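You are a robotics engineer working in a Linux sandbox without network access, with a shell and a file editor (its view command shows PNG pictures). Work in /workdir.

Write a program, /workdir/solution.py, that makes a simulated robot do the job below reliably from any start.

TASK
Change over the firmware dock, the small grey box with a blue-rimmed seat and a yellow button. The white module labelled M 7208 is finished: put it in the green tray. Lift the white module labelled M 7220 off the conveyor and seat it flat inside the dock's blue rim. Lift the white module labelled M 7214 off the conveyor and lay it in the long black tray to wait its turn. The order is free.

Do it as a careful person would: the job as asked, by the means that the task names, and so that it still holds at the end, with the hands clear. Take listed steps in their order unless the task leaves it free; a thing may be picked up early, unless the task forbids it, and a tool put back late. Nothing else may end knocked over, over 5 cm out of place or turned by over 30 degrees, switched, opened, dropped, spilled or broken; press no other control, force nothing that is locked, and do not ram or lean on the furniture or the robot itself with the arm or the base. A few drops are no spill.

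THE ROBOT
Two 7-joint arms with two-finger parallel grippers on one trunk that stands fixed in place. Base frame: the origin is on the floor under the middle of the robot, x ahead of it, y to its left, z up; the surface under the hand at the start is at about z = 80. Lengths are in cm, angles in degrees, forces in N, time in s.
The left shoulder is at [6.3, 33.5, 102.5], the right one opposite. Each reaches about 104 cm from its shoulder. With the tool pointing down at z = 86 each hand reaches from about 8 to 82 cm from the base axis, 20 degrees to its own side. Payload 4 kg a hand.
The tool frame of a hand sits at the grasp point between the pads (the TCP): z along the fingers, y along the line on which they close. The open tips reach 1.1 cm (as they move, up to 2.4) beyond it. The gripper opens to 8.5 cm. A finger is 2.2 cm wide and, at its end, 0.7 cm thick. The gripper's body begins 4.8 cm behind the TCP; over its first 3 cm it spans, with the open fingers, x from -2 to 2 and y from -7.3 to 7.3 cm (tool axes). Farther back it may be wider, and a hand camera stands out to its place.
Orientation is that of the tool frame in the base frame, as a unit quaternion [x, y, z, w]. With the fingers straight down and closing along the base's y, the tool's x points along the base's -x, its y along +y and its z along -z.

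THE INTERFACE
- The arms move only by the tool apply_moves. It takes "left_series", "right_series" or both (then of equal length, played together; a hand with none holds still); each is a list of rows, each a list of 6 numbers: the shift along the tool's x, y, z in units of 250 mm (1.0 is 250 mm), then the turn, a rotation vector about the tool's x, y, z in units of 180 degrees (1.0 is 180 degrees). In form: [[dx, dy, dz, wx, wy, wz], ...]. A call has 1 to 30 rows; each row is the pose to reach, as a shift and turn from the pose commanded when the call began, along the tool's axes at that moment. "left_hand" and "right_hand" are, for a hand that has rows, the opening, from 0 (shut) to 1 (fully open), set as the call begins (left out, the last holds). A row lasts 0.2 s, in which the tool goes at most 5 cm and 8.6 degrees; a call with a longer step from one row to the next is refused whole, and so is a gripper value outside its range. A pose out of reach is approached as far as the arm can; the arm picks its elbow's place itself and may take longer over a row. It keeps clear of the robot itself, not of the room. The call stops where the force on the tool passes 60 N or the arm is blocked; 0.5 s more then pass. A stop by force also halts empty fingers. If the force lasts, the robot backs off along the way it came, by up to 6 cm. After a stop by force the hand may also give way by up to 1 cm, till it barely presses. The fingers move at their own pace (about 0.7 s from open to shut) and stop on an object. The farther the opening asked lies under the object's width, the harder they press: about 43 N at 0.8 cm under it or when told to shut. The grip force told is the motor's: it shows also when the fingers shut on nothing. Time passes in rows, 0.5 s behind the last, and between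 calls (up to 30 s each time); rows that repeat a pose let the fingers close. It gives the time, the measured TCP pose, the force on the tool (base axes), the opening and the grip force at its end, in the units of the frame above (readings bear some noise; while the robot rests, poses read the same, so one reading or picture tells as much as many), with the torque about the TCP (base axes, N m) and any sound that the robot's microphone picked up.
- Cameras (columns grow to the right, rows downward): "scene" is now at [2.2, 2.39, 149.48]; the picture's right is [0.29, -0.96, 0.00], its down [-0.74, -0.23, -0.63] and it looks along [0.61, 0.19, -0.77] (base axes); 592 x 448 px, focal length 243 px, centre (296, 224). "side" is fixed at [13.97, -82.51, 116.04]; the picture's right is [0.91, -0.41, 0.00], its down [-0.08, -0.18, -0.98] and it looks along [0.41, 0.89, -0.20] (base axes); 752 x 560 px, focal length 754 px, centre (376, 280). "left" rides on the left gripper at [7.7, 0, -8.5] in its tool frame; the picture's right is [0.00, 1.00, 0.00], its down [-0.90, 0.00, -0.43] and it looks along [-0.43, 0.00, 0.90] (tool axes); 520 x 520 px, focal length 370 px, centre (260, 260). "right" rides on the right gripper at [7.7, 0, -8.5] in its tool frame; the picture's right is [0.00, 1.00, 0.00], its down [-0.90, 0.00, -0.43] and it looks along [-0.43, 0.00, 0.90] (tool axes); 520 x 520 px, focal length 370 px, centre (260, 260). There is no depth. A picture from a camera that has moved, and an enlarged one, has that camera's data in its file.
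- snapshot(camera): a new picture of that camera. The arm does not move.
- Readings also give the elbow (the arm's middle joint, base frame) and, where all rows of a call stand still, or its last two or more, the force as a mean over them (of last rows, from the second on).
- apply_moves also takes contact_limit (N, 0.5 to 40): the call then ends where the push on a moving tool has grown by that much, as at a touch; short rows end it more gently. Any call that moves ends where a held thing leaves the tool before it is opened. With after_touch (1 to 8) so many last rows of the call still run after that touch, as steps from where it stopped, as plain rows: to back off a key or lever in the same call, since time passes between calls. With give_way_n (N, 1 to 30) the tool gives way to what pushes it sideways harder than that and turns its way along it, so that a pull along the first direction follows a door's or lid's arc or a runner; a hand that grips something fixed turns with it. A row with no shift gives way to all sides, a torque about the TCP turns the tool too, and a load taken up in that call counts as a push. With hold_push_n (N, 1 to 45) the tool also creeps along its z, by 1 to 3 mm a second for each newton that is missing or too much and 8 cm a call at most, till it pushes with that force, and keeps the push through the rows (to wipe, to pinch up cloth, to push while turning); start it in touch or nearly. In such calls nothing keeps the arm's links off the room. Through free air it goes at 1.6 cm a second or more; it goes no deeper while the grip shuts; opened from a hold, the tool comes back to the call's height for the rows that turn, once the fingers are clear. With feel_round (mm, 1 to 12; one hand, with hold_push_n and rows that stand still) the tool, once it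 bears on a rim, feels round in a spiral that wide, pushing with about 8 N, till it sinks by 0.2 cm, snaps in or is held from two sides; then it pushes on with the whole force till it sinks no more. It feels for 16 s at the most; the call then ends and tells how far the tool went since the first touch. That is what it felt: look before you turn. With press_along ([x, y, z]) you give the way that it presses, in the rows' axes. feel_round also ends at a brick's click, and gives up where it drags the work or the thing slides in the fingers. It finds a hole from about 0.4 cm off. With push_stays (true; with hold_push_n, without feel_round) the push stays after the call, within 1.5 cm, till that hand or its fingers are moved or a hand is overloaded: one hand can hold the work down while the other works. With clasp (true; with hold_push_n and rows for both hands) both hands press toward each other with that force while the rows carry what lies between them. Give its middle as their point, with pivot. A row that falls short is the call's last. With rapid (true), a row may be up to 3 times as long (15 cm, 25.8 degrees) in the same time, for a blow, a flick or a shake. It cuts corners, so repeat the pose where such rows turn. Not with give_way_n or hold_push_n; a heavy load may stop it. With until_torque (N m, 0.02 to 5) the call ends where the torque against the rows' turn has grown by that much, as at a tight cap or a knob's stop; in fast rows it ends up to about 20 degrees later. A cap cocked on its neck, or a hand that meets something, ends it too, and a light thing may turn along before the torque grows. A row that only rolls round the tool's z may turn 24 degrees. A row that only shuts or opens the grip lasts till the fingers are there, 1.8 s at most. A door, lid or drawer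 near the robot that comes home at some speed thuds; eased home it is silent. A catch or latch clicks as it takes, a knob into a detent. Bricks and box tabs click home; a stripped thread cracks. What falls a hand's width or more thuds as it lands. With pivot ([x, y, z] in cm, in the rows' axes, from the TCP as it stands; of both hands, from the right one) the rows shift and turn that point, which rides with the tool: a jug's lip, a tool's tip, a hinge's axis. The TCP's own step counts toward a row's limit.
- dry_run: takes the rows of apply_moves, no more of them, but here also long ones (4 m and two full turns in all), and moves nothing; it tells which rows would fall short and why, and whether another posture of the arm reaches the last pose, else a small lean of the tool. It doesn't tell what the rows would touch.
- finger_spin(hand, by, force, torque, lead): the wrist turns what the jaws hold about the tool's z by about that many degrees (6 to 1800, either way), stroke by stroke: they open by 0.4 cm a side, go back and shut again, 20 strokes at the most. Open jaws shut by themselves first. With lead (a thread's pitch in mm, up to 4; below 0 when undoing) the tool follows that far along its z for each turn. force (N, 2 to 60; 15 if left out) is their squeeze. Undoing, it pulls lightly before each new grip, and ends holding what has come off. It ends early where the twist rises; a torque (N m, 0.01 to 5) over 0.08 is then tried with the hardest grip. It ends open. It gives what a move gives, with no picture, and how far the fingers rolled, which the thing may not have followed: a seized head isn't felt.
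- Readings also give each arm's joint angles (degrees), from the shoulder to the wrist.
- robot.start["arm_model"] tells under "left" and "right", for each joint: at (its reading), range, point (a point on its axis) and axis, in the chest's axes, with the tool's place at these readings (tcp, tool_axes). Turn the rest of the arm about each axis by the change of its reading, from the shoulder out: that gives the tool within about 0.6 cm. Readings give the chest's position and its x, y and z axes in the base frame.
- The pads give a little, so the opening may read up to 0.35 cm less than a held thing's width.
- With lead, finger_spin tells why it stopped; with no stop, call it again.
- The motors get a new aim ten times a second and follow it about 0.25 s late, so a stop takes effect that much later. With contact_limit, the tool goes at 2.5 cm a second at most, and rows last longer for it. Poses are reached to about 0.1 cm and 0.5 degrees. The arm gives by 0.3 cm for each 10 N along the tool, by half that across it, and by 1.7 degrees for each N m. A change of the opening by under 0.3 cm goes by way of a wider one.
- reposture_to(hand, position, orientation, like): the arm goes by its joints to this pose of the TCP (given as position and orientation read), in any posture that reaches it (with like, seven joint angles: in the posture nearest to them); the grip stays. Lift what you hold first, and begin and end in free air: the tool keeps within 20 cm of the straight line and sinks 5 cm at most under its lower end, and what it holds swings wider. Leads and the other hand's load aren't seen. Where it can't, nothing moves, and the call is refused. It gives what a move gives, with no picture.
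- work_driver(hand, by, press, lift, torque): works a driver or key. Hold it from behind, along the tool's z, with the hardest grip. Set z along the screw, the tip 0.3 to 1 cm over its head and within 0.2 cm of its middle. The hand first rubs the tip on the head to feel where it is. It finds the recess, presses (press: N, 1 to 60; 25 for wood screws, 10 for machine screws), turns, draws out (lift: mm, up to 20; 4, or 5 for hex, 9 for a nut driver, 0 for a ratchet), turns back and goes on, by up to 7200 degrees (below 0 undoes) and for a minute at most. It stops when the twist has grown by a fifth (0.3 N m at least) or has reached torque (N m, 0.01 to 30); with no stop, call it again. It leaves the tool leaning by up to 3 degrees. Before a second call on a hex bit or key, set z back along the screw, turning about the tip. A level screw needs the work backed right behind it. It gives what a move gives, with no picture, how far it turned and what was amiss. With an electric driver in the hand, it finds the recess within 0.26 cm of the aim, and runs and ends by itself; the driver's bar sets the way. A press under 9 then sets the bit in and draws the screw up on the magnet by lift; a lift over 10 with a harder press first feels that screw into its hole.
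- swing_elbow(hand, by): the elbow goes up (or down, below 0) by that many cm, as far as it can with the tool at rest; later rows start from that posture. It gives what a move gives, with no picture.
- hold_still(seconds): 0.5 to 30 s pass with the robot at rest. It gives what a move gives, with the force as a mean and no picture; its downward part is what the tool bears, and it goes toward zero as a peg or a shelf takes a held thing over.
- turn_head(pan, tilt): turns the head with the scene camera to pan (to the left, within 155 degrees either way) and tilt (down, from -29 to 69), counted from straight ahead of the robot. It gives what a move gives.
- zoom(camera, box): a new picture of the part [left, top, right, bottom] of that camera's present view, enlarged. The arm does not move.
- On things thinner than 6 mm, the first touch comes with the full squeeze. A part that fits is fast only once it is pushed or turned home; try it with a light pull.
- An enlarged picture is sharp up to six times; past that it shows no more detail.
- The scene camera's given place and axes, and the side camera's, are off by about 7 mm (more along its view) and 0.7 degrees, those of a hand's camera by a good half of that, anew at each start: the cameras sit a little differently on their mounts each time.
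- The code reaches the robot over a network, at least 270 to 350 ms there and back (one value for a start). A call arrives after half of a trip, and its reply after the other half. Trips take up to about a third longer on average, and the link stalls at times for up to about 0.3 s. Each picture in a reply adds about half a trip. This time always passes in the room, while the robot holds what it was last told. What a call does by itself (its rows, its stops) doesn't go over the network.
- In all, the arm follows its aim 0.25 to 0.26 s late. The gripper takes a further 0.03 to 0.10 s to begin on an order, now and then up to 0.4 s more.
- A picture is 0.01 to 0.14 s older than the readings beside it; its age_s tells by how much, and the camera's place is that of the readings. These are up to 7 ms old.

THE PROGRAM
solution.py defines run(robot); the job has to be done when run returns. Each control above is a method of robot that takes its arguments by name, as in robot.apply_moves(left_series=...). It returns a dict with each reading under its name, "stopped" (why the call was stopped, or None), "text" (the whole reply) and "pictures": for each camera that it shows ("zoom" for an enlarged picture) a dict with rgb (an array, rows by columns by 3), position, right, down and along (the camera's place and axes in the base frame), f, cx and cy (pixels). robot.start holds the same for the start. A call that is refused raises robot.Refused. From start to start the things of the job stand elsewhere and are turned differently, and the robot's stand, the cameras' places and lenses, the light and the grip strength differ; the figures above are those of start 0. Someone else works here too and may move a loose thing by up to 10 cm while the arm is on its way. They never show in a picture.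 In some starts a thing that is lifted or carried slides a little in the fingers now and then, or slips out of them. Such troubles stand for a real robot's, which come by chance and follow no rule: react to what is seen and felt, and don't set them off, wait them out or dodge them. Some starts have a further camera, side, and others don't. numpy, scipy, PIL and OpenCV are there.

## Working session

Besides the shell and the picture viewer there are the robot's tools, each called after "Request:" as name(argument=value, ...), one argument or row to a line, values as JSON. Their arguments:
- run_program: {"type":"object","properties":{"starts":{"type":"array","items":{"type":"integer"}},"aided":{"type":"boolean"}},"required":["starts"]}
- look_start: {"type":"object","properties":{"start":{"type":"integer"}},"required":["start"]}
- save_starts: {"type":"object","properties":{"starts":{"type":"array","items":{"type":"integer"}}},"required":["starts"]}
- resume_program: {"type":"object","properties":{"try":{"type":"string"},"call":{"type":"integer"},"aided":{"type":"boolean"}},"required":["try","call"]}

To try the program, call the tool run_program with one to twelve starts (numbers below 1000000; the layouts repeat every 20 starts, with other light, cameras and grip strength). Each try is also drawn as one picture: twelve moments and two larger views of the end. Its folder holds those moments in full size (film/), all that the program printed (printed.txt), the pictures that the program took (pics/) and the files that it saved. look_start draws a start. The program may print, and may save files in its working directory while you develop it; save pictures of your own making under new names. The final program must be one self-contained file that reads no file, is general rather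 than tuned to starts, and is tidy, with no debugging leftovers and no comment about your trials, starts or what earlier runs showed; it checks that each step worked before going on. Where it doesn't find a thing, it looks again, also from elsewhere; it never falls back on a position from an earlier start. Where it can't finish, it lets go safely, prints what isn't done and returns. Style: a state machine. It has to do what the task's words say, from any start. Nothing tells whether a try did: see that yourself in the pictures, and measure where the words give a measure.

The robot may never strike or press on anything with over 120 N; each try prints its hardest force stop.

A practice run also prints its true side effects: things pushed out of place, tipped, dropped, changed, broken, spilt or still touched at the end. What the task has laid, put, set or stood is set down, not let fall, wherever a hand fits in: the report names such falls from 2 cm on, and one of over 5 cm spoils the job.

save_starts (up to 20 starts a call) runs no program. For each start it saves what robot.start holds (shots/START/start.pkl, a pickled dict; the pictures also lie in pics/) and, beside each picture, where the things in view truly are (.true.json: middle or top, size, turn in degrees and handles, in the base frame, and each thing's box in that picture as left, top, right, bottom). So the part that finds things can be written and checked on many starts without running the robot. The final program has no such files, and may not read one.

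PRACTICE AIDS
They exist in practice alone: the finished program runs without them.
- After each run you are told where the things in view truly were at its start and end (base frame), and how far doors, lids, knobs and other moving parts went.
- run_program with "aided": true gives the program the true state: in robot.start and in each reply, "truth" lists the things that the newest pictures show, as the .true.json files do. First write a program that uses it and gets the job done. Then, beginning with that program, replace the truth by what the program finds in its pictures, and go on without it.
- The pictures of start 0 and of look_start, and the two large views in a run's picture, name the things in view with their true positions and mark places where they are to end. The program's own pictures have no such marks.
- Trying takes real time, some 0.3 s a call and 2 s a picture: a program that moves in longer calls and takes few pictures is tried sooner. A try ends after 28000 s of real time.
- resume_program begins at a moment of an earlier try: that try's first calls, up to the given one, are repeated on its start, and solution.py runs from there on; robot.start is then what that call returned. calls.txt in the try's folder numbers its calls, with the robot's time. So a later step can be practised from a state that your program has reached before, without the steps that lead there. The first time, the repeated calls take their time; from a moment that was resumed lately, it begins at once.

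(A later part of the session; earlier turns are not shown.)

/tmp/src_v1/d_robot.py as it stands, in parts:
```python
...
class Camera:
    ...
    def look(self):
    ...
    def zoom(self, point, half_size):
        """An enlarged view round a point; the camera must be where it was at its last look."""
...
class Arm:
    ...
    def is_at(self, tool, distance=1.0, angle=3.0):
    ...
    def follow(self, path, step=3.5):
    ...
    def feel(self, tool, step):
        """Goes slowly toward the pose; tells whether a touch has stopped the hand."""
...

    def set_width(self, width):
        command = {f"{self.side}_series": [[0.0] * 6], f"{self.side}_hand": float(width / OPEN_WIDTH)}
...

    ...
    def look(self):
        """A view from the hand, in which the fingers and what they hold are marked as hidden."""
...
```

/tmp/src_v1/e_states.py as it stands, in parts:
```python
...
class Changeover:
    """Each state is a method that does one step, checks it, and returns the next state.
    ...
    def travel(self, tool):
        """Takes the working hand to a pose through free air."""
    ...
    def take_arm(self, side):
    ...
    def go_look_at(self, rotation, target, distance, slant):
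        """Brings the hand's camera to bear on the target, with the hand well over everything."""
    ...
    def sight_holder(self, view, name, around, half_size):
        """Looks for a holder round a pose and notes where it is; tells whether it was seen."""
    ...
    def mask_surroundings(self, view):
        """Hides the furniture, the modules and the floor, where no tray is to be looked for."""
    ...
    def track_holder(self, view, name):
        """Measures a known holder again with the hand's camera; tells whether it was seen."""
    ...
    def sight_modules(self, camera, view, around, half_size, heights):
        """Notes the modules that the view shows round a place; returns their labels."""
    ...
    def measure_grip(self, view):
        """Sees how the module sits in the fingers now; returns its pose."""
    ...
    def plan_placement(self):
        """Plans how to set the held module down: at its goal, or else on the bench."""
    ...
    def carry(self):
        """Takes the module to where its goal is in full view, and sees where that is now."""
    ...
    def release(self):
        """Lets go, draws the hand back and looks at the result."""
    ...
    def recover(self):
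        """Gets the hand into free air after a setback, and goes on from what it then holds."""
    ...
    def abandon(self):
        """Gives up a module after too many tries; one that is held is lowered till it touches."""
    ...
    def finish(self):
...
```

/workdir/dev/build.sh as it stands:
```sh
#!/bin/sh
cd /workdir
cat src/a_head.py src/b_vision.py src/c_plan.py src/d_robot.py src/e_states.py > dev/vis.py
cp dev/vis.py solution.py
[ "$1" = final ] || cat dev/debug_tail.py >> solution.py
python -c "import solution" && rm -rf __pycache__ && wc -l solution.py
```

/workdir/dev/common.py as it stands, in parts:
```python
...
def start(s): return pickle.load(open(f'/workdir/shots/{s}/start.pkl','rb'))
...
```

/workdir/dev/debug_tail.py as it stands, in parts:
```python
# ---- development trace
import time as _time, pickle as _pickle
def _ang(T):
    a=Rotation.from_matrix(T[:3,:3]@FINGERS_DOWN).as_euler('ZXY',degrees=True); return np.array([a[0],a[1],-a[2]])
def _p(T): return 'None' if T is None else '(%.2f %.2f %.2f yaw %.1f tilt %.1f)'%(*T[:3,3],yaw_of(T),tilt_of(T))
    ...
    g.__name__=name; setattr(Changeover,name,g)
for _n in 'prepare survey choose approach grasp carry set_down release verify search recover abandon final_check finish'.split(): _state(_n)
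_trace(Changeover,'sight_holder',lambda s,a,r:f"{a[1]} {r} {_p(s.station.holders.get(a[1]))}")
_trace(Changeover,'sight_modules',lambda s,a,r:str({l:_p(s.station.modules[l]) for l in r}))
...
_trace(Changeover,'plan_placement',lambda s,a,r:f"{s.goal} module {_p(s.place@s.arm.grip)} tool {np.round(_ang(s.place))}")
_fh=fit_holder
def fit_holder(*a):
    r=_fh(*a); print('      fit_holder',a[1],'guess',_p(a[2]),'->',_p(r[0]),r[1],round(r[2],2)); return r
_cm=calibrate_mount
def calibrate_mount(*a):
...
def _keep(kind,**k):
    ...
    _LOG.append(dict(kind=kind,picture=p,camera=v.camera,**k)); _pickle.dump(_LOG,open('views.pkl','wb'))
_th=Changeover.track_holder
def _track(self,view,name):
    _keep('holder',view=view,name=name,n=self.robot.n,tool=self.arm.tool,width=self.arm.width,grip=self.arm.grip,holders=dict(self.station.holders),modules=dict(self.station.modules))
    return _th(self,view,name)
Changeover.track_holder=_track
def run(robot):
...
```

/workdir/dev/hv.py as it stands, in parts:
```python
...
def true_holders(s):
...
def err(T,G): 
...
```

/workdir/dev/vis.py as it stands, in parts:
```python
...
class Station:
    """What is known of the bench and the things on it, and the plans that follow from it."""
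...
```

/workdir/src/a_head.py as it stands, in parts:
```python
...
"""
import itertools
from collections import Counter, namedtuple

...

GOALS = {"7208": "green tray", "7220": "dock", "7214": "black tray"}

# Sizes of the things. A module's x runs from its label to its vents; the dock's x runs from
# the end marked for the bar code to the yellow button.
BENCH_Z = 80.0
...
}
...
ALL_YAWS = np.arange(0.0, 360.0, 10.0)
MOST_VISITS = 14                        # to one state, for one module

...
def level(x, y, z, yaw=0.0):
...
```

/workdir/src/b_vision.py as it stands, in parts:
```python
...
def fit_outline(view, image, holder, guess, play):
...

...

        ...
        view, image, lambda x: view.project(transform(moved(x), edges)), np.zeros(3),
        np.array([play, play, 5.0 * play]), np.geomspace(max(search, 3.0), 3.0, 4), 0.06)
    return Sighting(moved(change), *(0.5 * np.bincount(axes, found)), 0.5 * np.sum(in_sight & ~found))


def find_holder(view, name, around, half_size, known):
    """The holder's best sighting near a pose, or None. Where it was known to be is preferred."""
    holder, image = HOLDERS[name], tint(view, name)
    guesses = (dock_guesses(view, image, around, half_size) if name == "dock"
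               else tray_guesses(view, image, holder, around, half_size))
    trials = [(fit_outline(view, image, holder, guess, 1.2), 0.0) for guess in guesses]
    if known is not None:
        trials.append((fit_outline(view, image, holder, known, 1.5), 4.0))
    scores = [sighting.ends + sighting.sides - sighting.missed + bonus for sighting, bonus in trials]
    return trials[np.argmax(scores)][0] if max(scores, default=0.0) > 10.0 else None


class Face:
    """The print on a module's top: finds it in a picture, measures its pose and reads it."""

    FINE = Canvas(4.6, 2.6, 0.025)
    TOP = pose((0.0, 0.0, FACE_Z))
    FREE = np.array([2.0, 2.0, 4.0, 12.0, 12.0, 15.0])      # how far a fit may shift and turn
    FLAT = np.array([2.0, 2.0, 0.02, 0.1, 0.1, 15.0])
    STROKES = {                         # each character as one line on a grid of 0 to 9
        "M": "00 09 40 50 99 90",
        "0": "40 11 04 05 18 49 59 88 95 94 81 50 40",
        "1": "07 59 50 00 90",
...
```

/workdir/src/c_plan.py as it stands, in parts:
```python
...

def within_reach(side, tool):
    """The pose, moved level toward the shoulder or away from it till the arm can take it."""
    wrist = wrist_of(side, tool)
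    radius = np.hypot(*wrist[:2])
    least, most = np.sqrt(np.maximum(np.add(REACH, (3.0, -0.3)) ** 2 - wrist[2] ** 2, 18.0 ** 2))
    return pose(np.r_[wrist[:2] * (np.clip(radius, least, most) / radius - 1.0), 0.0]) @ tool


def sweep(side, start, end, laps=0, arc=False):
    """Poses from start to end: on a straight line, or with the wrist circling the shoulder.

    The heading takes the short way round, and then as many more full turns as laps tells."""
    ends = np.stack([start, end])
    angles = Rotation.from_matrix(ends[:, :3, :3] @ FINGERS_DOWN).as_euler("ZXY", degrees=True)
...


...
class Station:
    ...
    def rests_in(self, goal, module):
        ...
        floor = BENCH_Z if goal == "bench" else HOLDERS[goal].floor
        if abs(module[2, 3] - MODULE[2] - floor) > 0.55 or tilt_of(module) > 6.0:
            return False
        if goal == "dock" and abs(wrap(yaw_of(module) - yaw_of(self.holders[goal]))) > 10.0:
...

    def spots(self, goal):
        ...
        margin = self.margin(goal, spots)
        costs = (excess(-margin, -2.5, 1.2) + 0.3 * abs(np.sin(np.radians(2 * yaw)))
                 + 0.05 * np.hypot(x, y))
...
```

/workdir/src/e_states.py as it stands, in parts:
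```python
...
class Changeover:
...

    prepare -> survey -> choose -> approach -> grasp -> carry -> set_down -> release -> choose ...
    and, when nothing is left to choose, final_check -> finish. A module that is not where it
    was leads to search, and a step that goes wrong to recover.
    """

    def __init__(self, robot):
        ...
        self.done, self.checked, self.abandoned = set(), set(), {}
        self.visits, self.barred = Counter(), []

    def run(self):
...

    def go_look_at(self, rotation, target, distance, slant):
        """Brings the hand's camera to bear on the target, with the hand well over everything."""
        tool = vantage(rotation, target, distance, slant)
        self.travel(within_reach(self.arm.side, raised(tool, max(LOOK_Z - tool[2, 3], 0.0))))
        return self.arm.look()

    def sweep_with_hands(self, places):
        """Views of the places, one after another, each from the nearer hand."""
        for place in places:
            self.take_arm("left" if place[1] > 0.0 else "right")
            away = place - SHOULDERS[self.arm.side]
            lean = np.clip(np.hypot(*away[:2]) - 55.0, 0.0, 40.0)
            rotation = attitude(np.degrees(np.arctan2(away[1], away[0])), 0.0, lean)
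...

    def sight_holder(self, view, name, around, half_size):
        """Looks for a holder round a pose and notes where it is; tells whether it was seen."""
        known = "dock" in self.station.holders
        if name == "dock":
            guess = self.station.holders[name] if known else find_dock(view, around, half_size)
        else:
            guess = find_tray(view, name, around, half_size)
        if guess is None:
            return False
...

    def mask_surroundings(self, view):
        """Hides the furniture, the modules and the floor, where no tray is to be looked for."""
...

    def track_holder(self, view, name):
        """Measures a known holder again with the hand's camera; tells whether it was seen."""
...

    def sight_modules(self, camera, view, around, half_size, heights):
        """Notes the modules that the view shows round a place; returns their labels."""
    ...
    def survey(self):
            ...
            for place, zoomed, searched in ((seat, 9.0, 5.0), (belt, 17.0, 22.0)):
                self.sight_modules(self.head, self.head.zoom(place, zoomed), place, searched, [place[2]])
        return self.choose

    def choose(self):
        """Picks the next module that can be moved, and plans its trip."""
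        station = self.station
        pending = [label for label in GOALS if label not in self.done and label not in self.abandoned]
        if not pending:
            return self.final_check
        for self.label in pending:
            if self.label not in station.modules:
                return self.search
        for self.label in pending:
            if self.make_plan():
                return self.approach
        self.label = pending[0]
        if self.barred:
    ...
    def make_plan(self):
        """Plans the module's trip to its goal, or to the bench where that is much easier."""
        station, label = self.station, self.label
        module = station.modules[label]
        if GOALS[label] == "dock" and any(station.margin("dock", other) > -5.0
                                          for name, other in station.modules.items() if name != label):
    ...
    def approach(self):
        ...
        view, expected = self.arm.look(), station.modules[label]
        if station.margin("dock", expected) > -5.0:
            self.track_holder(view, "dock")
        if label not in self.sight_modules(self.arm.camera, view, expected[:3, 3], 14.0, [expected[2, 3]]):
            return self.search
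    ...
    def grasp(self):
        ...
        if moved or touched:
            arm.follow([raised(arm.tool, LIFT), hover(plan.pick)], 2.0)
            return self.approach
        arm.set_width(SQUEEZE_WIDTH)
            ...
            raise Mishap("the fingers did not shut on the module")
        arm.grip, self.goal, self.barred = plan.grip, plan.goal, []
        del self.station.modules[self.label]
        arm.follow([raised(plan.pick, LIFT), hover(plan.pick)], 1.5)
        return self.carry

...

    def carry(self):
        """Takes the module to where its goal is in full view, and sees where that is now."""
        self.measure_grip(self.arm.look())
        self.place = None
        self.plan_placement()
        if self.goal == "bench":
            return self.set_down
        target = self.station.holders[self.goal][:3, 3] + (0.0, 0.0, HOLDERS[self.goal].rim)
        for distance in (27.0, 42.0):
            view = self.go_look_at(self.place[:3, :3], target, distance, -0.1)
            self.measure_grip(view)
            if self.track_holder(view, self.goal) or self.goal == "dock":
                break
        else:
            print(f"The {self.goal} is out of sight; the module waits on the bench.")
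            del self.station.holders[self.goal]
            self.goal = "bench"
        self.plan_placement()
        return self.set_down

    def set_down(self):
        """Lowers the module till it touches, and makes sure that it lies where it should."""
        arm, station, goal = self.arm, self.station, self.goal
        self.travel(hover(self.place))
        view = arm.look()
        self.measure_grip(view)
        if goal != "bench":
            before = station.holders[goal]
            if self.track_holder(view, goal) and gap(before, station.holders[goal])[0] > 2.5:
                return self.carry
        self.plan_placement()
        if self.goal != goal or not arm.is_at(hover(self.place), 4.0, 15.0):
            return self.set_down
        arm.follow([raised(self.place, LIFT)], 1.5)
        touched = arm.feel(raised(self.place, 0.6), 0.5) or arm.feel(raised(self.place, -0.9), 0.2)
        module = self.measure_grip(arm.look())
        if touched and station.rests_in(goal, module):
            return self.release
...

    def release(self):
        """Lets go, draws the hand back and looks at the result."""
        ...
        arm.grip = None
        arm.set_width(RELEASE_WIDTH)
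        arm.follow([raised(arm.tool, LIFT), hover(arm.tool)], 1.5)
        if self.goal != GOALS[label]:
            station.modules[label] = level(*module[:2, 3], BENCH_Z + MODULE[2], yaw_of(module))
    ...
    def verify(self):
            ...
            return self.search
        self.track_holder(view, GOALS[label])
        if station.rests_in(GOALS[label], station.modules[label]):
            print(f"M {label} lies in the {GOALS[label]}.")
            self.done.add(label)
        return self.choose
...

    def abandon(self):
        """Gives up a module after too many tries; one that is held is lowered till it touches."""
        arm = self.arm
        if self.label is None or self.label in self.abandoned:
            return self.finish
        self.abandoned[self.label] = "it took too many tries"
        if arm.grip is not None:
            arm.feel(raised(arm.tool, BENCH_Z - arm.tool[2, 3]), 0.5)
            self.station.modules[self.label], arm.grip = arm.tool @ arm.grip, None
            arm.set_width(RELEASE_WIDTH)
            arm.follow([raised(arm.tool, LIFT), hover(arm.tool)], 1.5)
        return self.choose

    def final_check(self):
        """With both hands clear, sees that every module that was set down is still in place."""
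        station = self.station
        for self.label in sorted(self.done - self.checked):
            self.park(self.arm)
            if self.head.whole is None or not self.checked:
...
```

View /workdir/view/a.png

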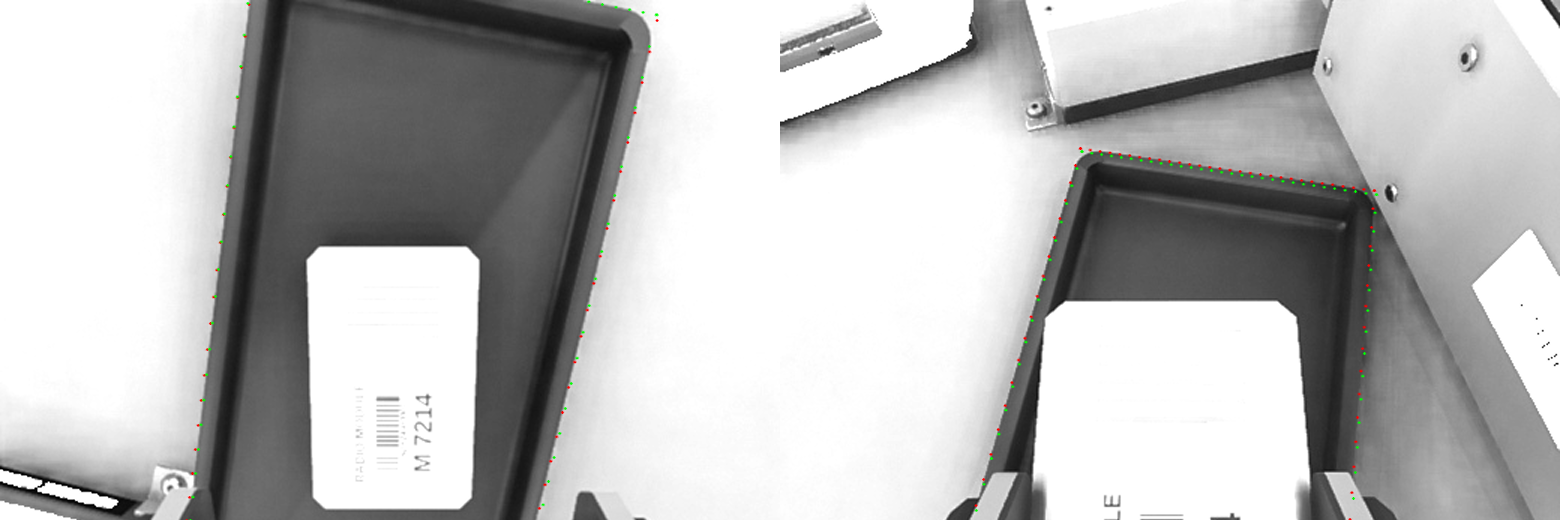

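```bash
cd /workdir; python - <<'E'
def edit(p,pairs):
    s=open(p).read()
    for a,b in pairs:
        assert s.count(a)==1,(p,a,s.count(a))
        s=s.replace(a,b)
    open(p,'w').write(s)
def between(p,a,b,new):
    s=open(p).read(); i=s.index(a); j=s.index(b,i); open(p,'w').write(s[:i]+new+s[j:])
edit('src/a_head.py',[('''MOST_VISITS = 14                        # to one state, for one module''',
'''AIM_SHIFTS = ((0.0, 0.0), (0.0, 0.0), (0.35, 0.0), (-0.35, 0.0), (0.0, 0.35), (0.0, -0.35))
MOST_VISITS = 20                        # to one state, for one module''')])
between('src/b_vision.py','def find_holder','class Face:','''def find_holder(view, name, around, half_size, known):
    """The holder's best sighting near a pose, or None. Where it was known to be is preferred."""
    holder, image = HOLDERS[name], tint(view, name)
    guesses = (dock_guesses(view, image, around, half_size) if name == "dock"
               else tray_guesses(view, image, holder, around, half_size))
    guesses += [] if known is None else [known]
    symmetry = 90.0 if np.ptp(holder.outer) < 1.0 else 180.0
    if symmetry == 90.0:
        guesses += [guess @ level(0.0, 0.0, 0.0, 90.0) for guess in guesses]

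    def score(sighting):
        outline = sighting.ends + sighting.sides - sighting.missed
        if known is None:
            return outline
        turned = abs((yaw_of(sighting.pose) - yaw_of(known) + symmetry / 2) % symmetry - symmetry / 2)
        return outline + 4.0 * np.exp(-gap(known, sighting.pose)[0] / 2.0) - 0.15 * turned

    best = max((fit_outline(view, image, holder, guess, 1.3) for guess in guesses), key=score, default=None)
    return best if best is not None and score(best) > 10.0 else None


''')
between('src/c_plan.py','def within_reach','def sweep','''def within_reach(side, tool):
    """The pose, moved level toward the shoulder or away from it till the arm can take it."""
    wrist = wrist_of(side, tool)
    radius = np.hypot(*wrist[:2])
    radii = np.r_[max(radius, 18.0), np.arange(18.0, REACH[1], 0.25)]
    tools = pose(np.outer(radii / radius - 1.0, wrist * (1.0, 1.0, 0.0))) @ tool
    distance, bend = np.hypot(radii, wrist[2]), joints_of(side, tools)[:, 5]
    overreach = (excess(distance, REACH[1] - 0.3, 1.0) + excess(-distance, -REACH[0] - 3.0, 1.0)
                 + excess(bend, 114.0, 2.0))
    return tools[np.argmin(overreach + 0.01 * abs(radii - radius))]


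''')
edit('src/c_plan.py',[('''        if abs(module[2, 3] - MODULE[2] - floor) > 0.55 or tilt_of(module) > 6.0:
            return False''','''        underside = transform(module, corners(-MODULE, MODULE * (1.0, 1.0, -1.0)))
        if np.any(abs(underside[:, 2] - floor) > 0.65):
            return False'''),
("0.3 * abs(np.sin(np.radians(2 * yaw)))","0.8 * abs(np.sin(np.radians(2 * yaw)))")])
p='src/e_states.py'
edit(p,[('''    prepare -> survey -> choose -> approach -> grasp -> carry -> set_down -> release -> choose ...
    and, when nothing is left to choose, final_check -> finish. A module that is not where it
    was leads to search, and a step that goes wrong to recover.
''','''    prepare -> survey -> gauge_dock -> choose, then for each module
    approach -> grasp -> carry -> set_down -> release -> verify -> choose,
    and, when nothing is left to choose, final_check -> finish. A module that is not where it
    was leads to search, a step that goes wrong to recover, and too many tries to abandon.
'''),
('''        self.visits, self.barred = Counter(), []
''','''        self.visits = Counter()
        self.barred = []                # grasps that have failed since the last good one
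        self.misses = 0                 # times that the held module did not come to lie flat
        self.dock_gauged = False
'''),
('''        if station.margin("dock", expected) > -5.0:
            self.track_holder(view, "dock")
''',''),
("arm.grip, self.goal, self.barred = plan.grip, plan.goal, []","arm.grip, self.goal, self.barred, self.misses = plan.grip, plan.goal, [], 0"),
('''                self.sight_modules(self.head, self.head.zoom(place, zoomed), place, searched, [place[2]])
        return self.choose
''','''                self.sight_modules(self.head, self.head.zoom(place, zoomed), place, searched, [place[2]])
        return self.choose

    def gauge_dock(self):
        """Measures the dock closely from straight above. It is bolted down, so once is enough."""
        dock = self.station.holders["dock"]
        rim = raised(dock, HOLDERS["dock"].rim)[:3, 3]
        self.take_arm("left" if rim[1] > 0.0 else "right")
        for heading, distance in ((0.0, 21.0), (0.0, 32.0), (60.0, 21.0), (-60.0, 21.0)):
            view = self.go_look_at(attitude(heading, 0.0, 10.0), rim, distance, -0.2)
            sighting = self.sight_holder(view, "dock", dock, (20.0, 20.0))
            if sighting is not None and sighting.ends > 10.0 and sighting.sides > 15.0 and distance < 25.0:
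                break
        self.dock_gauged = True
        return self.choose
'''),
('''            return self.final_check
        for self.label in pending:
''','''            return self.final_check
        if not self.dock_gauged:
            return self.gauge_dock
        for self.label in pending:
'''),
])
between(p,'    def go_look_at','    def sweep_with_hands','''    def go_look_at(self, rotation, target, distance, slant):
        """Brings the hand's camera to bear on the target, leaning the hand if that eases the arm."""
        side = self.arm.side
        axis = np.cross(target - SHOULDERS[side], (0.0, 0.0, 1.0))
        leans = np.array([0.0, 10.0, 20.0, 30.0, -10.0, -20.0])
        turns = Rotation.from_rotvec(np.outer(leans, axis / np.linalg.norm(axis)), degrees=True)
        tools = vantage(turns.as_matrix() @ rotation, target, distance, slant)
        tools[:, 2, 3] = np.maximum(tools[:, 2, 3], LOOK_Z)
        self.travel(within_reach(side, tools[np.argmin(strain(side, tools) + abs(leans) / 7.0)]))
        return self.arm.look()

''')
between(p,'    def sight_holder','    def mask_surroundings','''    def sight_holder(self, view, name, around, half_size):
        """Looks for a holder round a pose and notes where it is; returns the sighting or None."""
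        sighting = find_holder(view, name, around, half_size, self.station.holders.get(name))
        if sighting is not None:
            self.station.holders[name] = sighting.pose
        return sighting

''')
between(p,'    def track_holder','    def sight_modules','''    def track_tray(self, view, name):
        """Sees with the hand's camera where a known tray is now; returns the sighting or None."""
        if self.arm.grip is not None:
            view.hide(self.arm.tool @ self.arm.grip, -MODULE - 0.2, MODULE + 0.2)
        self.mask_surroundings(view)
        return self.sight_holder(view, name, self.station.holders[name], (28.0, 28.0))

    def inspect_tray(self, name, rotation):
        """Looks at a tray's far edge, from farther off if need be. One not seen is forgotten."""
        holder, seen = HOLDERS[name], False
        ahead = rotation[:, 0] * (1.0, 1.0, 0.0) / np.hypot(*rotation[:2, 0])
        for distance in (28.0, 42.0):
            tray = raised(self.station.holders[name], holder.rim)
            target = tray[:3, 3] + (abs(ahead @ tray[:3, :2]) @ holder.outer - 4.5) * ahead
            view = self.go_look_at(rotation, target, distance, -0.1)
            if self.arm.grip is not None:
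                self.measure_grip(view)
            sighting = self.track_tray(view, name)
            seen = seen or sighting is not None
            if sighting is not None and min(sighting.ends, sighting.sides) > 4.0:
                break
        if not seen:
            del self.station.holders[name]
        return seen

''')
between(p,'    def carry(self)','    def release(self)','''    def carry(self):
        """Plans where to set the module down; on the way to a tray, sees where that is now."""
        self.measure_grip(self.arm.look())
        self.place = None
        self.plan_placement()
        if self.goal in TRAYS:
            if not self.inspect_tray(self.goal, self.place[:3, :3]):
                print(f"The {self.goal} is out of sight; the module waits on the bench.")
            self.plan_placement()
        return self.set_down

    def set_down(self):
        """Lowers the module till it touches, and makes sure that it lies where it should."""
        arm, station, goal = self.arm, self.station, self.goal
        self.travel(hover(self.place))
        view = arm.look()
        self.measure_grip(view)
        if goal in TRAYS:
            before = station.holders[goal]
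            if self.track_tray(view, goal) and gap(before, station.holders[goal])[0] > 2.5:
                return self.carry
        self.plan_placement()
        if self.goal != goal or not arm.is_at(hover(self.place), 4.0, 15.0):
            return self.set_down
        aim = self.place @ arm.grip @ level(*AIM_SHIFTS[self.misses], 0.0) @ np.linalg.inv(arm.grip)
        arm.follow([raised(aim, LIFT)], 1.5)
        touched = arm.feel(raised(aim, 0.6), 0.5) or arm.feel(raised(aim, -0.9), 0.2)
        module = self.measure_grip(arm.look())
        if touched and station.rests_in(goal, module):
            return self.release
        arm.back_away()
        self.misses += 1
        if self.misses == len(AIM_SHIFTS):
            self.goal, self.misses, self.dock_gauged = "bench", 0, False
        return self.carry

''')
edit(p,[('''        arm.set_width(RELEASE_WIDTH)
        arm.follow([raised(arm.tool, LIFT), hover(arm.tool)], 1.5)
        if self.goal != GOALS[label]:''','''        arm.set_width(RELEASE_WIDTH)
        arm.back_away()
        if self.goal != GOALS[label]:'''),
('''        self.track_holder(view, GOALS[label])
        if station.rests_in(GOALS[label], station.modules[label]):
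            print(f"M {label} lies in the {GOALS[label]}.")
''','''        if goal in TRAYS and not (self.track_tray(view, goal) or self.inspect_tray(goal, self.arm.tool[:3, :3])):
            return self.survey
        if station.rests_in(goal, station.modules[label]):
            print(f"M {label} lies in the {goal}.")
'''),
('''        station, label = self.station, self.label
        view, expected = self.arm.look(), station.modules[label]
        if label not in self.sight_modules(self.arm.camera, view, expected[:3, 3], 12.0''','''        station, label, goal = self.station, self.label, GOALS[self.label]
        view, expected = self.arm.look(), station.modules[label]
        if label not in self.sight_modules(self.arm.camera, view, expected[:3, 3], 12.0'''),
('''        arm.follow([raised(plan.pick, LIFT), hover(plan.pick)], 1.5)
        return self.carry''','''        arm.back_away()
        return self.carry'''),
('''            arm.follow([raised(arm.tool, LIFT), hover(plan.pick)], 2.0)
            return self.approach''','''            arm.back_away()
            return self.approach'''),
])
between(p,'    def abandon(self)','    def final_check','''    def abandon(self):
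        """Gives up a module after too many tries; one that is held is set down on the bench."""
        arm = self.arm
        if self.label is None or self.label in self.abandoned:
            return self.finish
        self.abandoned[self.label] = "it took too many tries"
        if arm.grip is not None:
            self.goal = "bench"
            with contextlib.suppress(Mishap, self.robot.Refused):
                self.plan_placement()
                self.travel(raised(self.place, LIFT))
            arm.feel(raised(arm.tool, BENCH_Z - arm.tool[2, 3]), 0.5)
            self.station.modules[self.label], arm.grip = arm.tool @ arm.grip, None
            arm.set_width(RELEASE_WIDTH)
            arm.back_away()
        return self.choose

''')
edit('src/a_head.py',[('import itertools\n','import contextlib\nimport itertools\n'),('''"7214": "black tray"}
''','''"7214": "black tray"}
TRAYS = ("green tray", "black tray")
''')])
edit('src/d_robot.py',[('''    def set_width(self''','''    def back_away(self):
        """Goes straight up from where it took or left a module, and then back along the fingers."""
        self.follow([raised(self.tool, LIFT), within_reach(self.side, hover(self.tool))], 1.5)

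    def set_width(self''')])
p='dev/debug_tail.py'
edit(p,[("'prepare survey choose","'prepare survey gauge_dock choose"),
('''f"{a[1]} {r} {_p''','''f"{a[1]} {r and r[1:]} {_p'''),
('''_fh=fit_holder
def fit_holder(*a):
    r=_fh(*a); print('      fit_holder',a[1],'guess',_p(a[2]),'->',_p(r[0]),r[1],round(r[2],2)); return r
''',''),
('''_th=Changeover.track_holder
def _track(self,view,name):''','''_th=Changeover.sight_holder
def _track(self,view,name,around,half):'''),
("    _keep('holder',view=view,name=name,","    _keep('holder',view=view,clear=np.packbits(view.clear>0),around=around,half=half,name=name,"),
('''    return _th(self,view,name)
Changeover.track_holder=_track''','''    return _th(self,view,name,around,half)
Changeover.sight_holder=_track'''),
('''import time as _time, pickle as _pickle
''','''import time as _time, pickle as _pickle, builtins as _b
def print(*a):
    with open('trace.txt','a') as f: _b.print(*a,file=f)
    if not str(a[0]).startswith((' ','==')): _b.print(*a)
'''),
])
E
dev/build.sh; python dev/t_holder.py runs/005_* | grep -v dock | cut -c1-120; cat dev/t_scene.py dev/t_plan.py
```

```text
1574 solution.py
start22  27 green tray prior [-1.39  0.71   0.6] -> [-0.04 -0.02  -0.2] 13.0 20.0 miss 0.0 2.1s
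start22  30 green tray prior [-0.42 -0.39  -0.2] -> [-0.02 -0.03  -0.2] 13.0 15.0 miss 0.0 1.7s
start22  37 green tray prior [-0.42 -0.39  -0.2] -> [-0.04 -0.03  -0.1] 25.0 16.0 miss 0.0 2.5s
start22 103 black tray prior [-0.46  0.38   1.3] -> [-2.04 -0.10   0.3] 0.0 27.0 miss 11.0 1.5s
start22 106 black tray prior [-2.03 -0.43   0.3] -> [-0.19 -0.07   0.2] 11.5 14.0 miss 6.0 1.6s
start22 110 black tray prior [-8.30  7.31   0.2] -> [-8.11  7.62   0.3] 11.5 11.0 miss 6.0 1.5s
start22 113 black tray prior [-0.66 -0.40   0.4] -> [-0.23 -0.10   0.1] 11.5 9.0 miss 7.5 1.5s
start22 117 black tray prior [-8.35  7.29   0.1] -> [-8.09  7.61   0.3] 11.5 11.0 miss 6.0 1.4s
start22 120 black tray prior [-0.65 -0.42   0.4] -> [-0.23 -0.08   0.2] 11.5 9.5 miss 7.0 1.7s
start29  22 green tray prior [ 2.10  0.11  -0.5] -> [-0.02 -0.10   0.2] 13.0 15.5 miss 0.0 2.1s
start29  25 green tray prior [ 0.36 -0.45   0.2] -> [-0.01 -0.09   0.4] 13.0 16.0 miss 0.0 1.8s
start29  32 green tray prior [ 0.34  0.28   0.3] -> [-0.04 -0.10   0.1] 25.5 17.0 miss 0.0 2.2s
start29  96 black tray prior [ 1.70  1.09  -0.3] -> [ 0.08 -0.05   0.0] 11.0 35.0 miss 0.5 1.5s
start29  99 black tray prior [ 0.37 -0.38   0.1] -> [-0.02 -0.04   0.1] 11.5 25.5 miss 0.5 1.4s
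start29 106 black tray prior [ 0.29 -0.36   0.2] -> [ 0.00 -0.07   0.1] 11.5 26.5 miss 0.5 1.7s
start34  22 green tray prior [ 1.30 -0.60   0.7] -> [-0.01  0.09   0.4] 23.0 10.0 miss 0.0 2.2s
start34  25 green tray prior [-0.13  0.70   0.4] -> [-0.02  0.06   0.2] 17.5 12.5 miss 0.0 1.7s
start34  32 green tray prior [-0.13  0.68   0.2] -> [-0.03  0.10   0.1] 19.0 24.5 miss 0.0 2.1s
start34  96 black tray prior [ 0.35  0.06   0.5] -> [ 0.35 -0.09   0.2] 0.0 34.5 miss 0.0 1.3s
start34 100 black tray prior [-0.03 -0.04  -2.0] -> [ 0.06 -0.08   0.1] 11.5 27.5 miss 0.0 1.7s
start34 107 black tray prior [-0.23 -0.39  -0.0] -> [ 0.03 -0.07   0.1] 11.5 21.5 miss 0.0 1.8s
start40  22 green tray prior [ 1.95 -0.59   0.7] -> [-0.13 -0.06   0.7] 13.0 15.5 miss 0.0 2.8s
start40  25 green tray prior [ 0.25  0.30   0.6] -> [-0.08 -0.07   0.7] 13.0 16.0 miss 0.0 1.8s
start40  32 green tray prior [ 0.28  0.29   0.7] -> [-0.07 -0.05   0.7] 24.5 15.5 miss 0.5 2.3s
start40 225 black tray prior [-0.36 -0.92   0.4] -> [-0.35  0.08  -0.4] 0.0 23.0 miss 0.5 1.5s
start40 228 black tray prior [-0.36 -0.92   0.4] -> [ 0.26  0.20  -0.4] 13.5 32.5 miss 0.0 1.5s
start40 231 black tray prior [ 0.58  0.50  -0.4] -> [ 0.07  0.07  -0.7] 3.0 23.5 miss 0.0 1.5s
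start40 238 black tray prior [ 0.37 -0.25  -0.5] -> [ 0.92  0.07  -0.6] 11.0 42.5 miss 0.5 1.6s
import sys,time; sys.path.insert(0,'dev')
import common as C, pickle
from vis import *
np.set_printoptions(precision=2,suppress=True,linewidth=200)
def hide(v,dock):
    for n,(x0,x1,y0,y1,h) in FURNITURE.items():
        v.hide(transform(dock,corners((x0,y0,80+(2.5 if y0>6 and x1<-9 and x0>-55 else 0)),(x1,y1,80+h))))
    v.hide(transform(dock,corners((-125,-100,80),(60,-36,80))))
def err(T,o,per=360): 
    if T is None: return 'None'
    c=o.get('top') or o['centre']; return '(%5.2f %5.2f %5.1f)'%(T[0,3]-c[0],T[1,3]-c[1],(yaw_of(T)-o['yaw']+per/2)%per-per/2)
if __name__=='__main__':
  for s in range(20):
    d=C.start(s); T={o['name']:o for o in C.truth(s)}; t=time.time()
    v=View(d['pictures']['scene'])
    dock=find_dock(v,level(50,0,80),(35,70)); 
    d2,L,q=fit_holder(v,'dock',dock,1.0)
    o=T['firmware dock seat']; hide(v,level(*o['top'][:2],0,o['yaw']))
    msg=f"{s} dock {err(dock,o)} {err(d2,o)} {q:.2f}"
    for n,k,per in(('green tray','green pass tray',90),('black tray','black parts tray',180)):
        g=find_tray(v,n,level(42,5,80),(35,70)); g2,L,q=fit_holder(v,n,g,1.5)
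        msg+=f" | {err(g,T[k],per)} {err(g2,T[k],per)} {L} {q:.2f}"
    print(msg,round(time.time()-t,1))
import sys,time; sys.path.insert(0,'dev')
import common as C
from vis import *
np.set_printoptions(precision=1,suppress=True,linewidth=200)
def station(s):
    st=Station(); belt=[]
    for o in C.truth(s):
        n=o['name']; c=o.get('top') or o['centre']
        if n=='firmware dock seat': st.holders['dock']=level(c[0],c[1],0,o['yaw'])
        if n=='green pass tray': st.holders['green tray']=level(c[0],c[1],0,o['yaw'])
        if n=='black parts tray': st.holders['black tray']=level(c[0],c[1],0,o['yaw'])
        if n=='radio module':
            if c[2]<86: st.modules['7208']=level(*c,o['yaw'])
            else: belt.append(level(*c,o['yaw']))
    return st,belt
def ang(T):
    a=Rotation.from_matrix(T[:3,:3]@FINGERS_DOWN).as_euler('ZXY',degrees=True); return np.array([a[0],a[1],-a[2]])
PARK={s:pose((22,m*62,112),attitude(m*61,0,0)) for s,m in(('left',1),('right',-1))}
if __name__=='__main__':
  print(joints_of('left',pose([34.74,14.41,120.56],attitude(180,0,0))),joints_of('right',pose([35.99,-10.94,117.74],attitude(180,0,0))),joints_of('left',PARK['left']),len(hand_points(8.5)),len(module_points(1.2)))
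  for s in map(int,sys.argv[1:]) if sys.argv[1:] else range(20):
    st,belt=station(s); st.modules['a'],st.modules['b']=belt
    for label,goal in (('7208','green tray'),('a','dock'),('b','dock'),('a','black tray'),('b','black tray')):
        t=time.time(); p=st.plan(label,goal,PARK,[]); t=time.time()-t
        m=st.modules[label]
        if p is None:
            q=st.plan(label,'bench',PARK,[])
            print(s,label,goal,m[:2,3],round(float(yaw_of(m))),'NONE',round(t,1),'bench:',q and (q.side,round(q.cost,1),ang(q.pick)))
        else:
            pl,c=st.placement(p.side,p.grip,goal,label)
            print(s,label,goal,m[:2,3],round(float(yaw_of(m))),p.side,'cost %.1f'%p.cost,'pick',ang(p.pick),'skew %.0f'%wrap(yaw_of(p.pick@p.grip)-yaw_of(m)),'d %.0f'%np.linalg.norm(wrist_of(p.side,p.pick)),joints_of(p.side,p.pick)[4:],'place %.1f'%c,pl[:3,3],'d %.0f'%np.linalg.norm(wrist_of(p.side,pl)),joints_of(p.side,pl)[4:],'%.1fs'%t)
        if label=='7208': del st.modules[label]
```

```bash
cd /workdir; sed -i 's/np.geomspace(max(search, 3.0), 3.0, 4), 0.06)/np.geomspace(max(search, 3.0), 3.0, 4), 0.04)/' src/b_vision.py; dev/build.sh
cat > dev/t_scene.py <<'E'
import sys,time; sys.path.insert(0,'/workdir/dev')
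from hv import *
from multiprocessing import Pool
def one(s):
    d=start(s); T=true_holders(s); t=time.process_time()
    v=V.View(d['pictures']['scene']); c=V.Changeover.__new__(V.Changeover); c.station=V.Station(); msg=str(s)
    for n in V.HOLDERS:
        r=c.sight_holder(v,n,V.level(48.,0.,80.),(38.,72.))
        msg+=' | '+('None' if r is None else f"{err(r.pose,T[n])} {r.ends} {r.sides} {r.missed}")
        if n=='dock':
            if r is None: break
            c.mask_surroundings(v)
    return msg+' %.1fs'%(time.process_time()-t)
if __name__=='__main__':
    print('\n'.join(Pool(2).map(one,[int(a) for a in sys.argv[1:]] or range(20))))
E
python dev/t_scene.py;  python dev/t_holder.py runs/005_start22 | grep black | cut -c1-120
```

```text
1574 solution.py
0 | [-0.24 -0.50   0.4] 12.5 15.0 8.5 | [-0.24  0.50   0.3] 26.0 25.0 0.0 | [ 0.32 -0.15  -0.6] 23.0 44.0 0.0 6.6s
1 | [ 0.08  0.66  -0.5] 12.0 12.5 11.5 | [-0.31  0.20  -0.2] 26.0 25.0 0.0 | [ 0.55  0.02   0.1] 7.0 51.5 0.0 6.5s
2 | [-0.06  0.61  -0.4] 13.0 12.5 10.5 | [-0.56  0.60  -0.0] 26.0 23.5 1.5 | [-0.49  0.49   0.2] 21.5 50.5 0.0 7.8s
3 | [ 0.84  0.95  -0.8] 13.5 13.0 9.5 | [-1.20 -0.02   1.6] 23.5 21.0 0.0 | [-0.72 -1.00   0.1] 23.0 54.0 0.0 7.2s
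4 | [-1.14  0.44  -0.1] 12.5 14.5 9.0 | [ 1.09 -0.15   0.5] 26.0 25.0 0.0 | [-0.71  0.74   0.4] 18.0 50.5 8.5 6.2s
5 | [ 0.48  0.79  -0.1] 12.5 12.5 11.0 | [-0.34  0.62   1.1] 23.5 22.5 0.0 | [-0.31 -0.83   0.0] 23.0 43.5 0.0 6.6s
6 | [ 0.51  0.39  -0.4] 11.0 13.0 12.0 | [ 0.30  0.15  -0.2] 19.0 21.5 0.0 | [ 0.14 -0.30   0.2] 11.5 52.5 0.0 6.4s
7 | [ 0.37 -0.57  -0.3] 12.5 12.5 11.0 | [-1.12  0.53   0.2] 26.0 25.0 0.0 | [-0.10 -0.52   0.5] 23.0 50.5 3.5 6.5s
8 | [ 0.27  0.86  -0.6] 12.5 12.5 11.0 | [ 0.41  1.05  -1.1] 25.5 20.5 4.5 | [-0.74 -0.01   0.4] 23.0 54.0 0.0 7.1s
9 | [ 0.34 -1.26   0.5] 14.0 16.5 5.5 | [-0.23  0.94  -0.6] 26.0 25.0 0.0 | [ 0.14  1.11  -0.1] 20.5 50.0 0.0 6.3s
10 | [ 0.38 -0.14   0.8] 12.5 13.0 10.5 | [ 1.49  0.51   0.5] 26.0 25.0 0.0 | [ 0.69  0.26   1.3] 11.5 34.0 0.0 6.6s
11 | [-0.33 -0.57   0.0] 12.5 12.5 11.0 | [ 0.28  0.94  -1.7] 25.5 25.0 0.5 | [ 0.77 -0.25  -0.0] 23.0 54.0 0.0 7.3s
12 | [-0.09 -0.46  -1.3] 12.0 12.5 11.5 | [-1.66 -0.63   0.1] 26.0 25.0 0.0 | [-0.28  0.62  -0.7] 23.0 54.0 0.0 5.7s
13 | [ 0.21 -1.42  -0.6] 13.0 13.5 9.5 | [-0.24  0.94   0.0] 26.0 25.0 0.0 | [ 0.88  0.62   0.6] 11.5 39.5 0.0 6.1s
14 | [ 0.09  0.61   0.5] 14.0 16.0 6.0 | [ 0.31 -0.06   0.4] 26.0 25.0 0.0 | [ 0.42  0.07   0.3] 23.0 54.0 0.0 7.0s
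15 | [ 0.74  1.02   1.0] 12.5 13.0 10.5 | [ 0.72  0.99   0.9] 25.5 25.0 0.5 | [ 0.74 -0.11   2.3] 11.5 32.5 0.0 6.6s
16 | [ 0.28 -0.53  -0.5] 12.5 17.0 6.5 | [ 0.29  0.14  -0.5] 26.0 25.0 0.0 | [ 0.26 -0.35   0.4] 22.5 46.0 4.0 5.6s
17 | [-0.21  0.90   0.0] 13.0 13.0 10.0 | [-0.98  0.37   0.4] 25.0 24.0 0.0 | [-1.06 -0.03  -0.1] 11.5 50.5 0.0 6.1s
18 | [ 0.37 -0.38   0.3] 13.5 19.5 3.0 | [-0.45 -0.20  -0.6] 13.0 23.5 0.0 | [ 0.14 -0.32  -0.1] 23.0 54.0 0.0 6.8s
19 | [-0.09  0.45   0.6] 12.5 18.0 5.5 | [-0.14  0.10   0.0] 15.5 23.5 0.0 | [-0.11  0.25   0.6] 23.0 49.5 4.5 5.9s
start22 103 black tray prior [-0.46  0.38   1.3] -> [ 0.44 -0.08   0.3] 3.5 28.5 miss 11.0 1.5s
start22 106 black tray prior [-2.03 -0.43   0.3] -> [-0.19 -0.07   0.1] 11.5 16.0 miss 4.0 1.6s
start22 110 black tray prior [-8.30  7.31   0.2] -> [-8.11  7.62   0.3] 11.5 11.0 miss 6.0 1.5s
start22 113 black tray prior [-0.66 -0.40   0.4] -> [-0.23 -0.09   0.1] 11.5 12.5 miss 3.5 1.6s
start22 117 black tray prior [-8.35  7.29   0.1] -> [-8.09  7.61   0.3] 11.5 11.0 miss 6.0 1.5s
start22 120 black tray prior [-0.65 -0.42   0.4] -> [-0.23 -0.08   0.1] 11.5 11.0 miss 5.5 1.5s
```

```bash
cd /workdir; sed -i 's/outline = sighting.ends + sighting.sides - sighting.missed/outline = sighting.ends + sighting.sides - 0.6 * sighting.missed/' src/b_vision.py; dev/build.sh; python -m pyflakes solution.py 2>&1 | head
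```

```text
1574 solution.py
python3.13: No module named pyflakes
```

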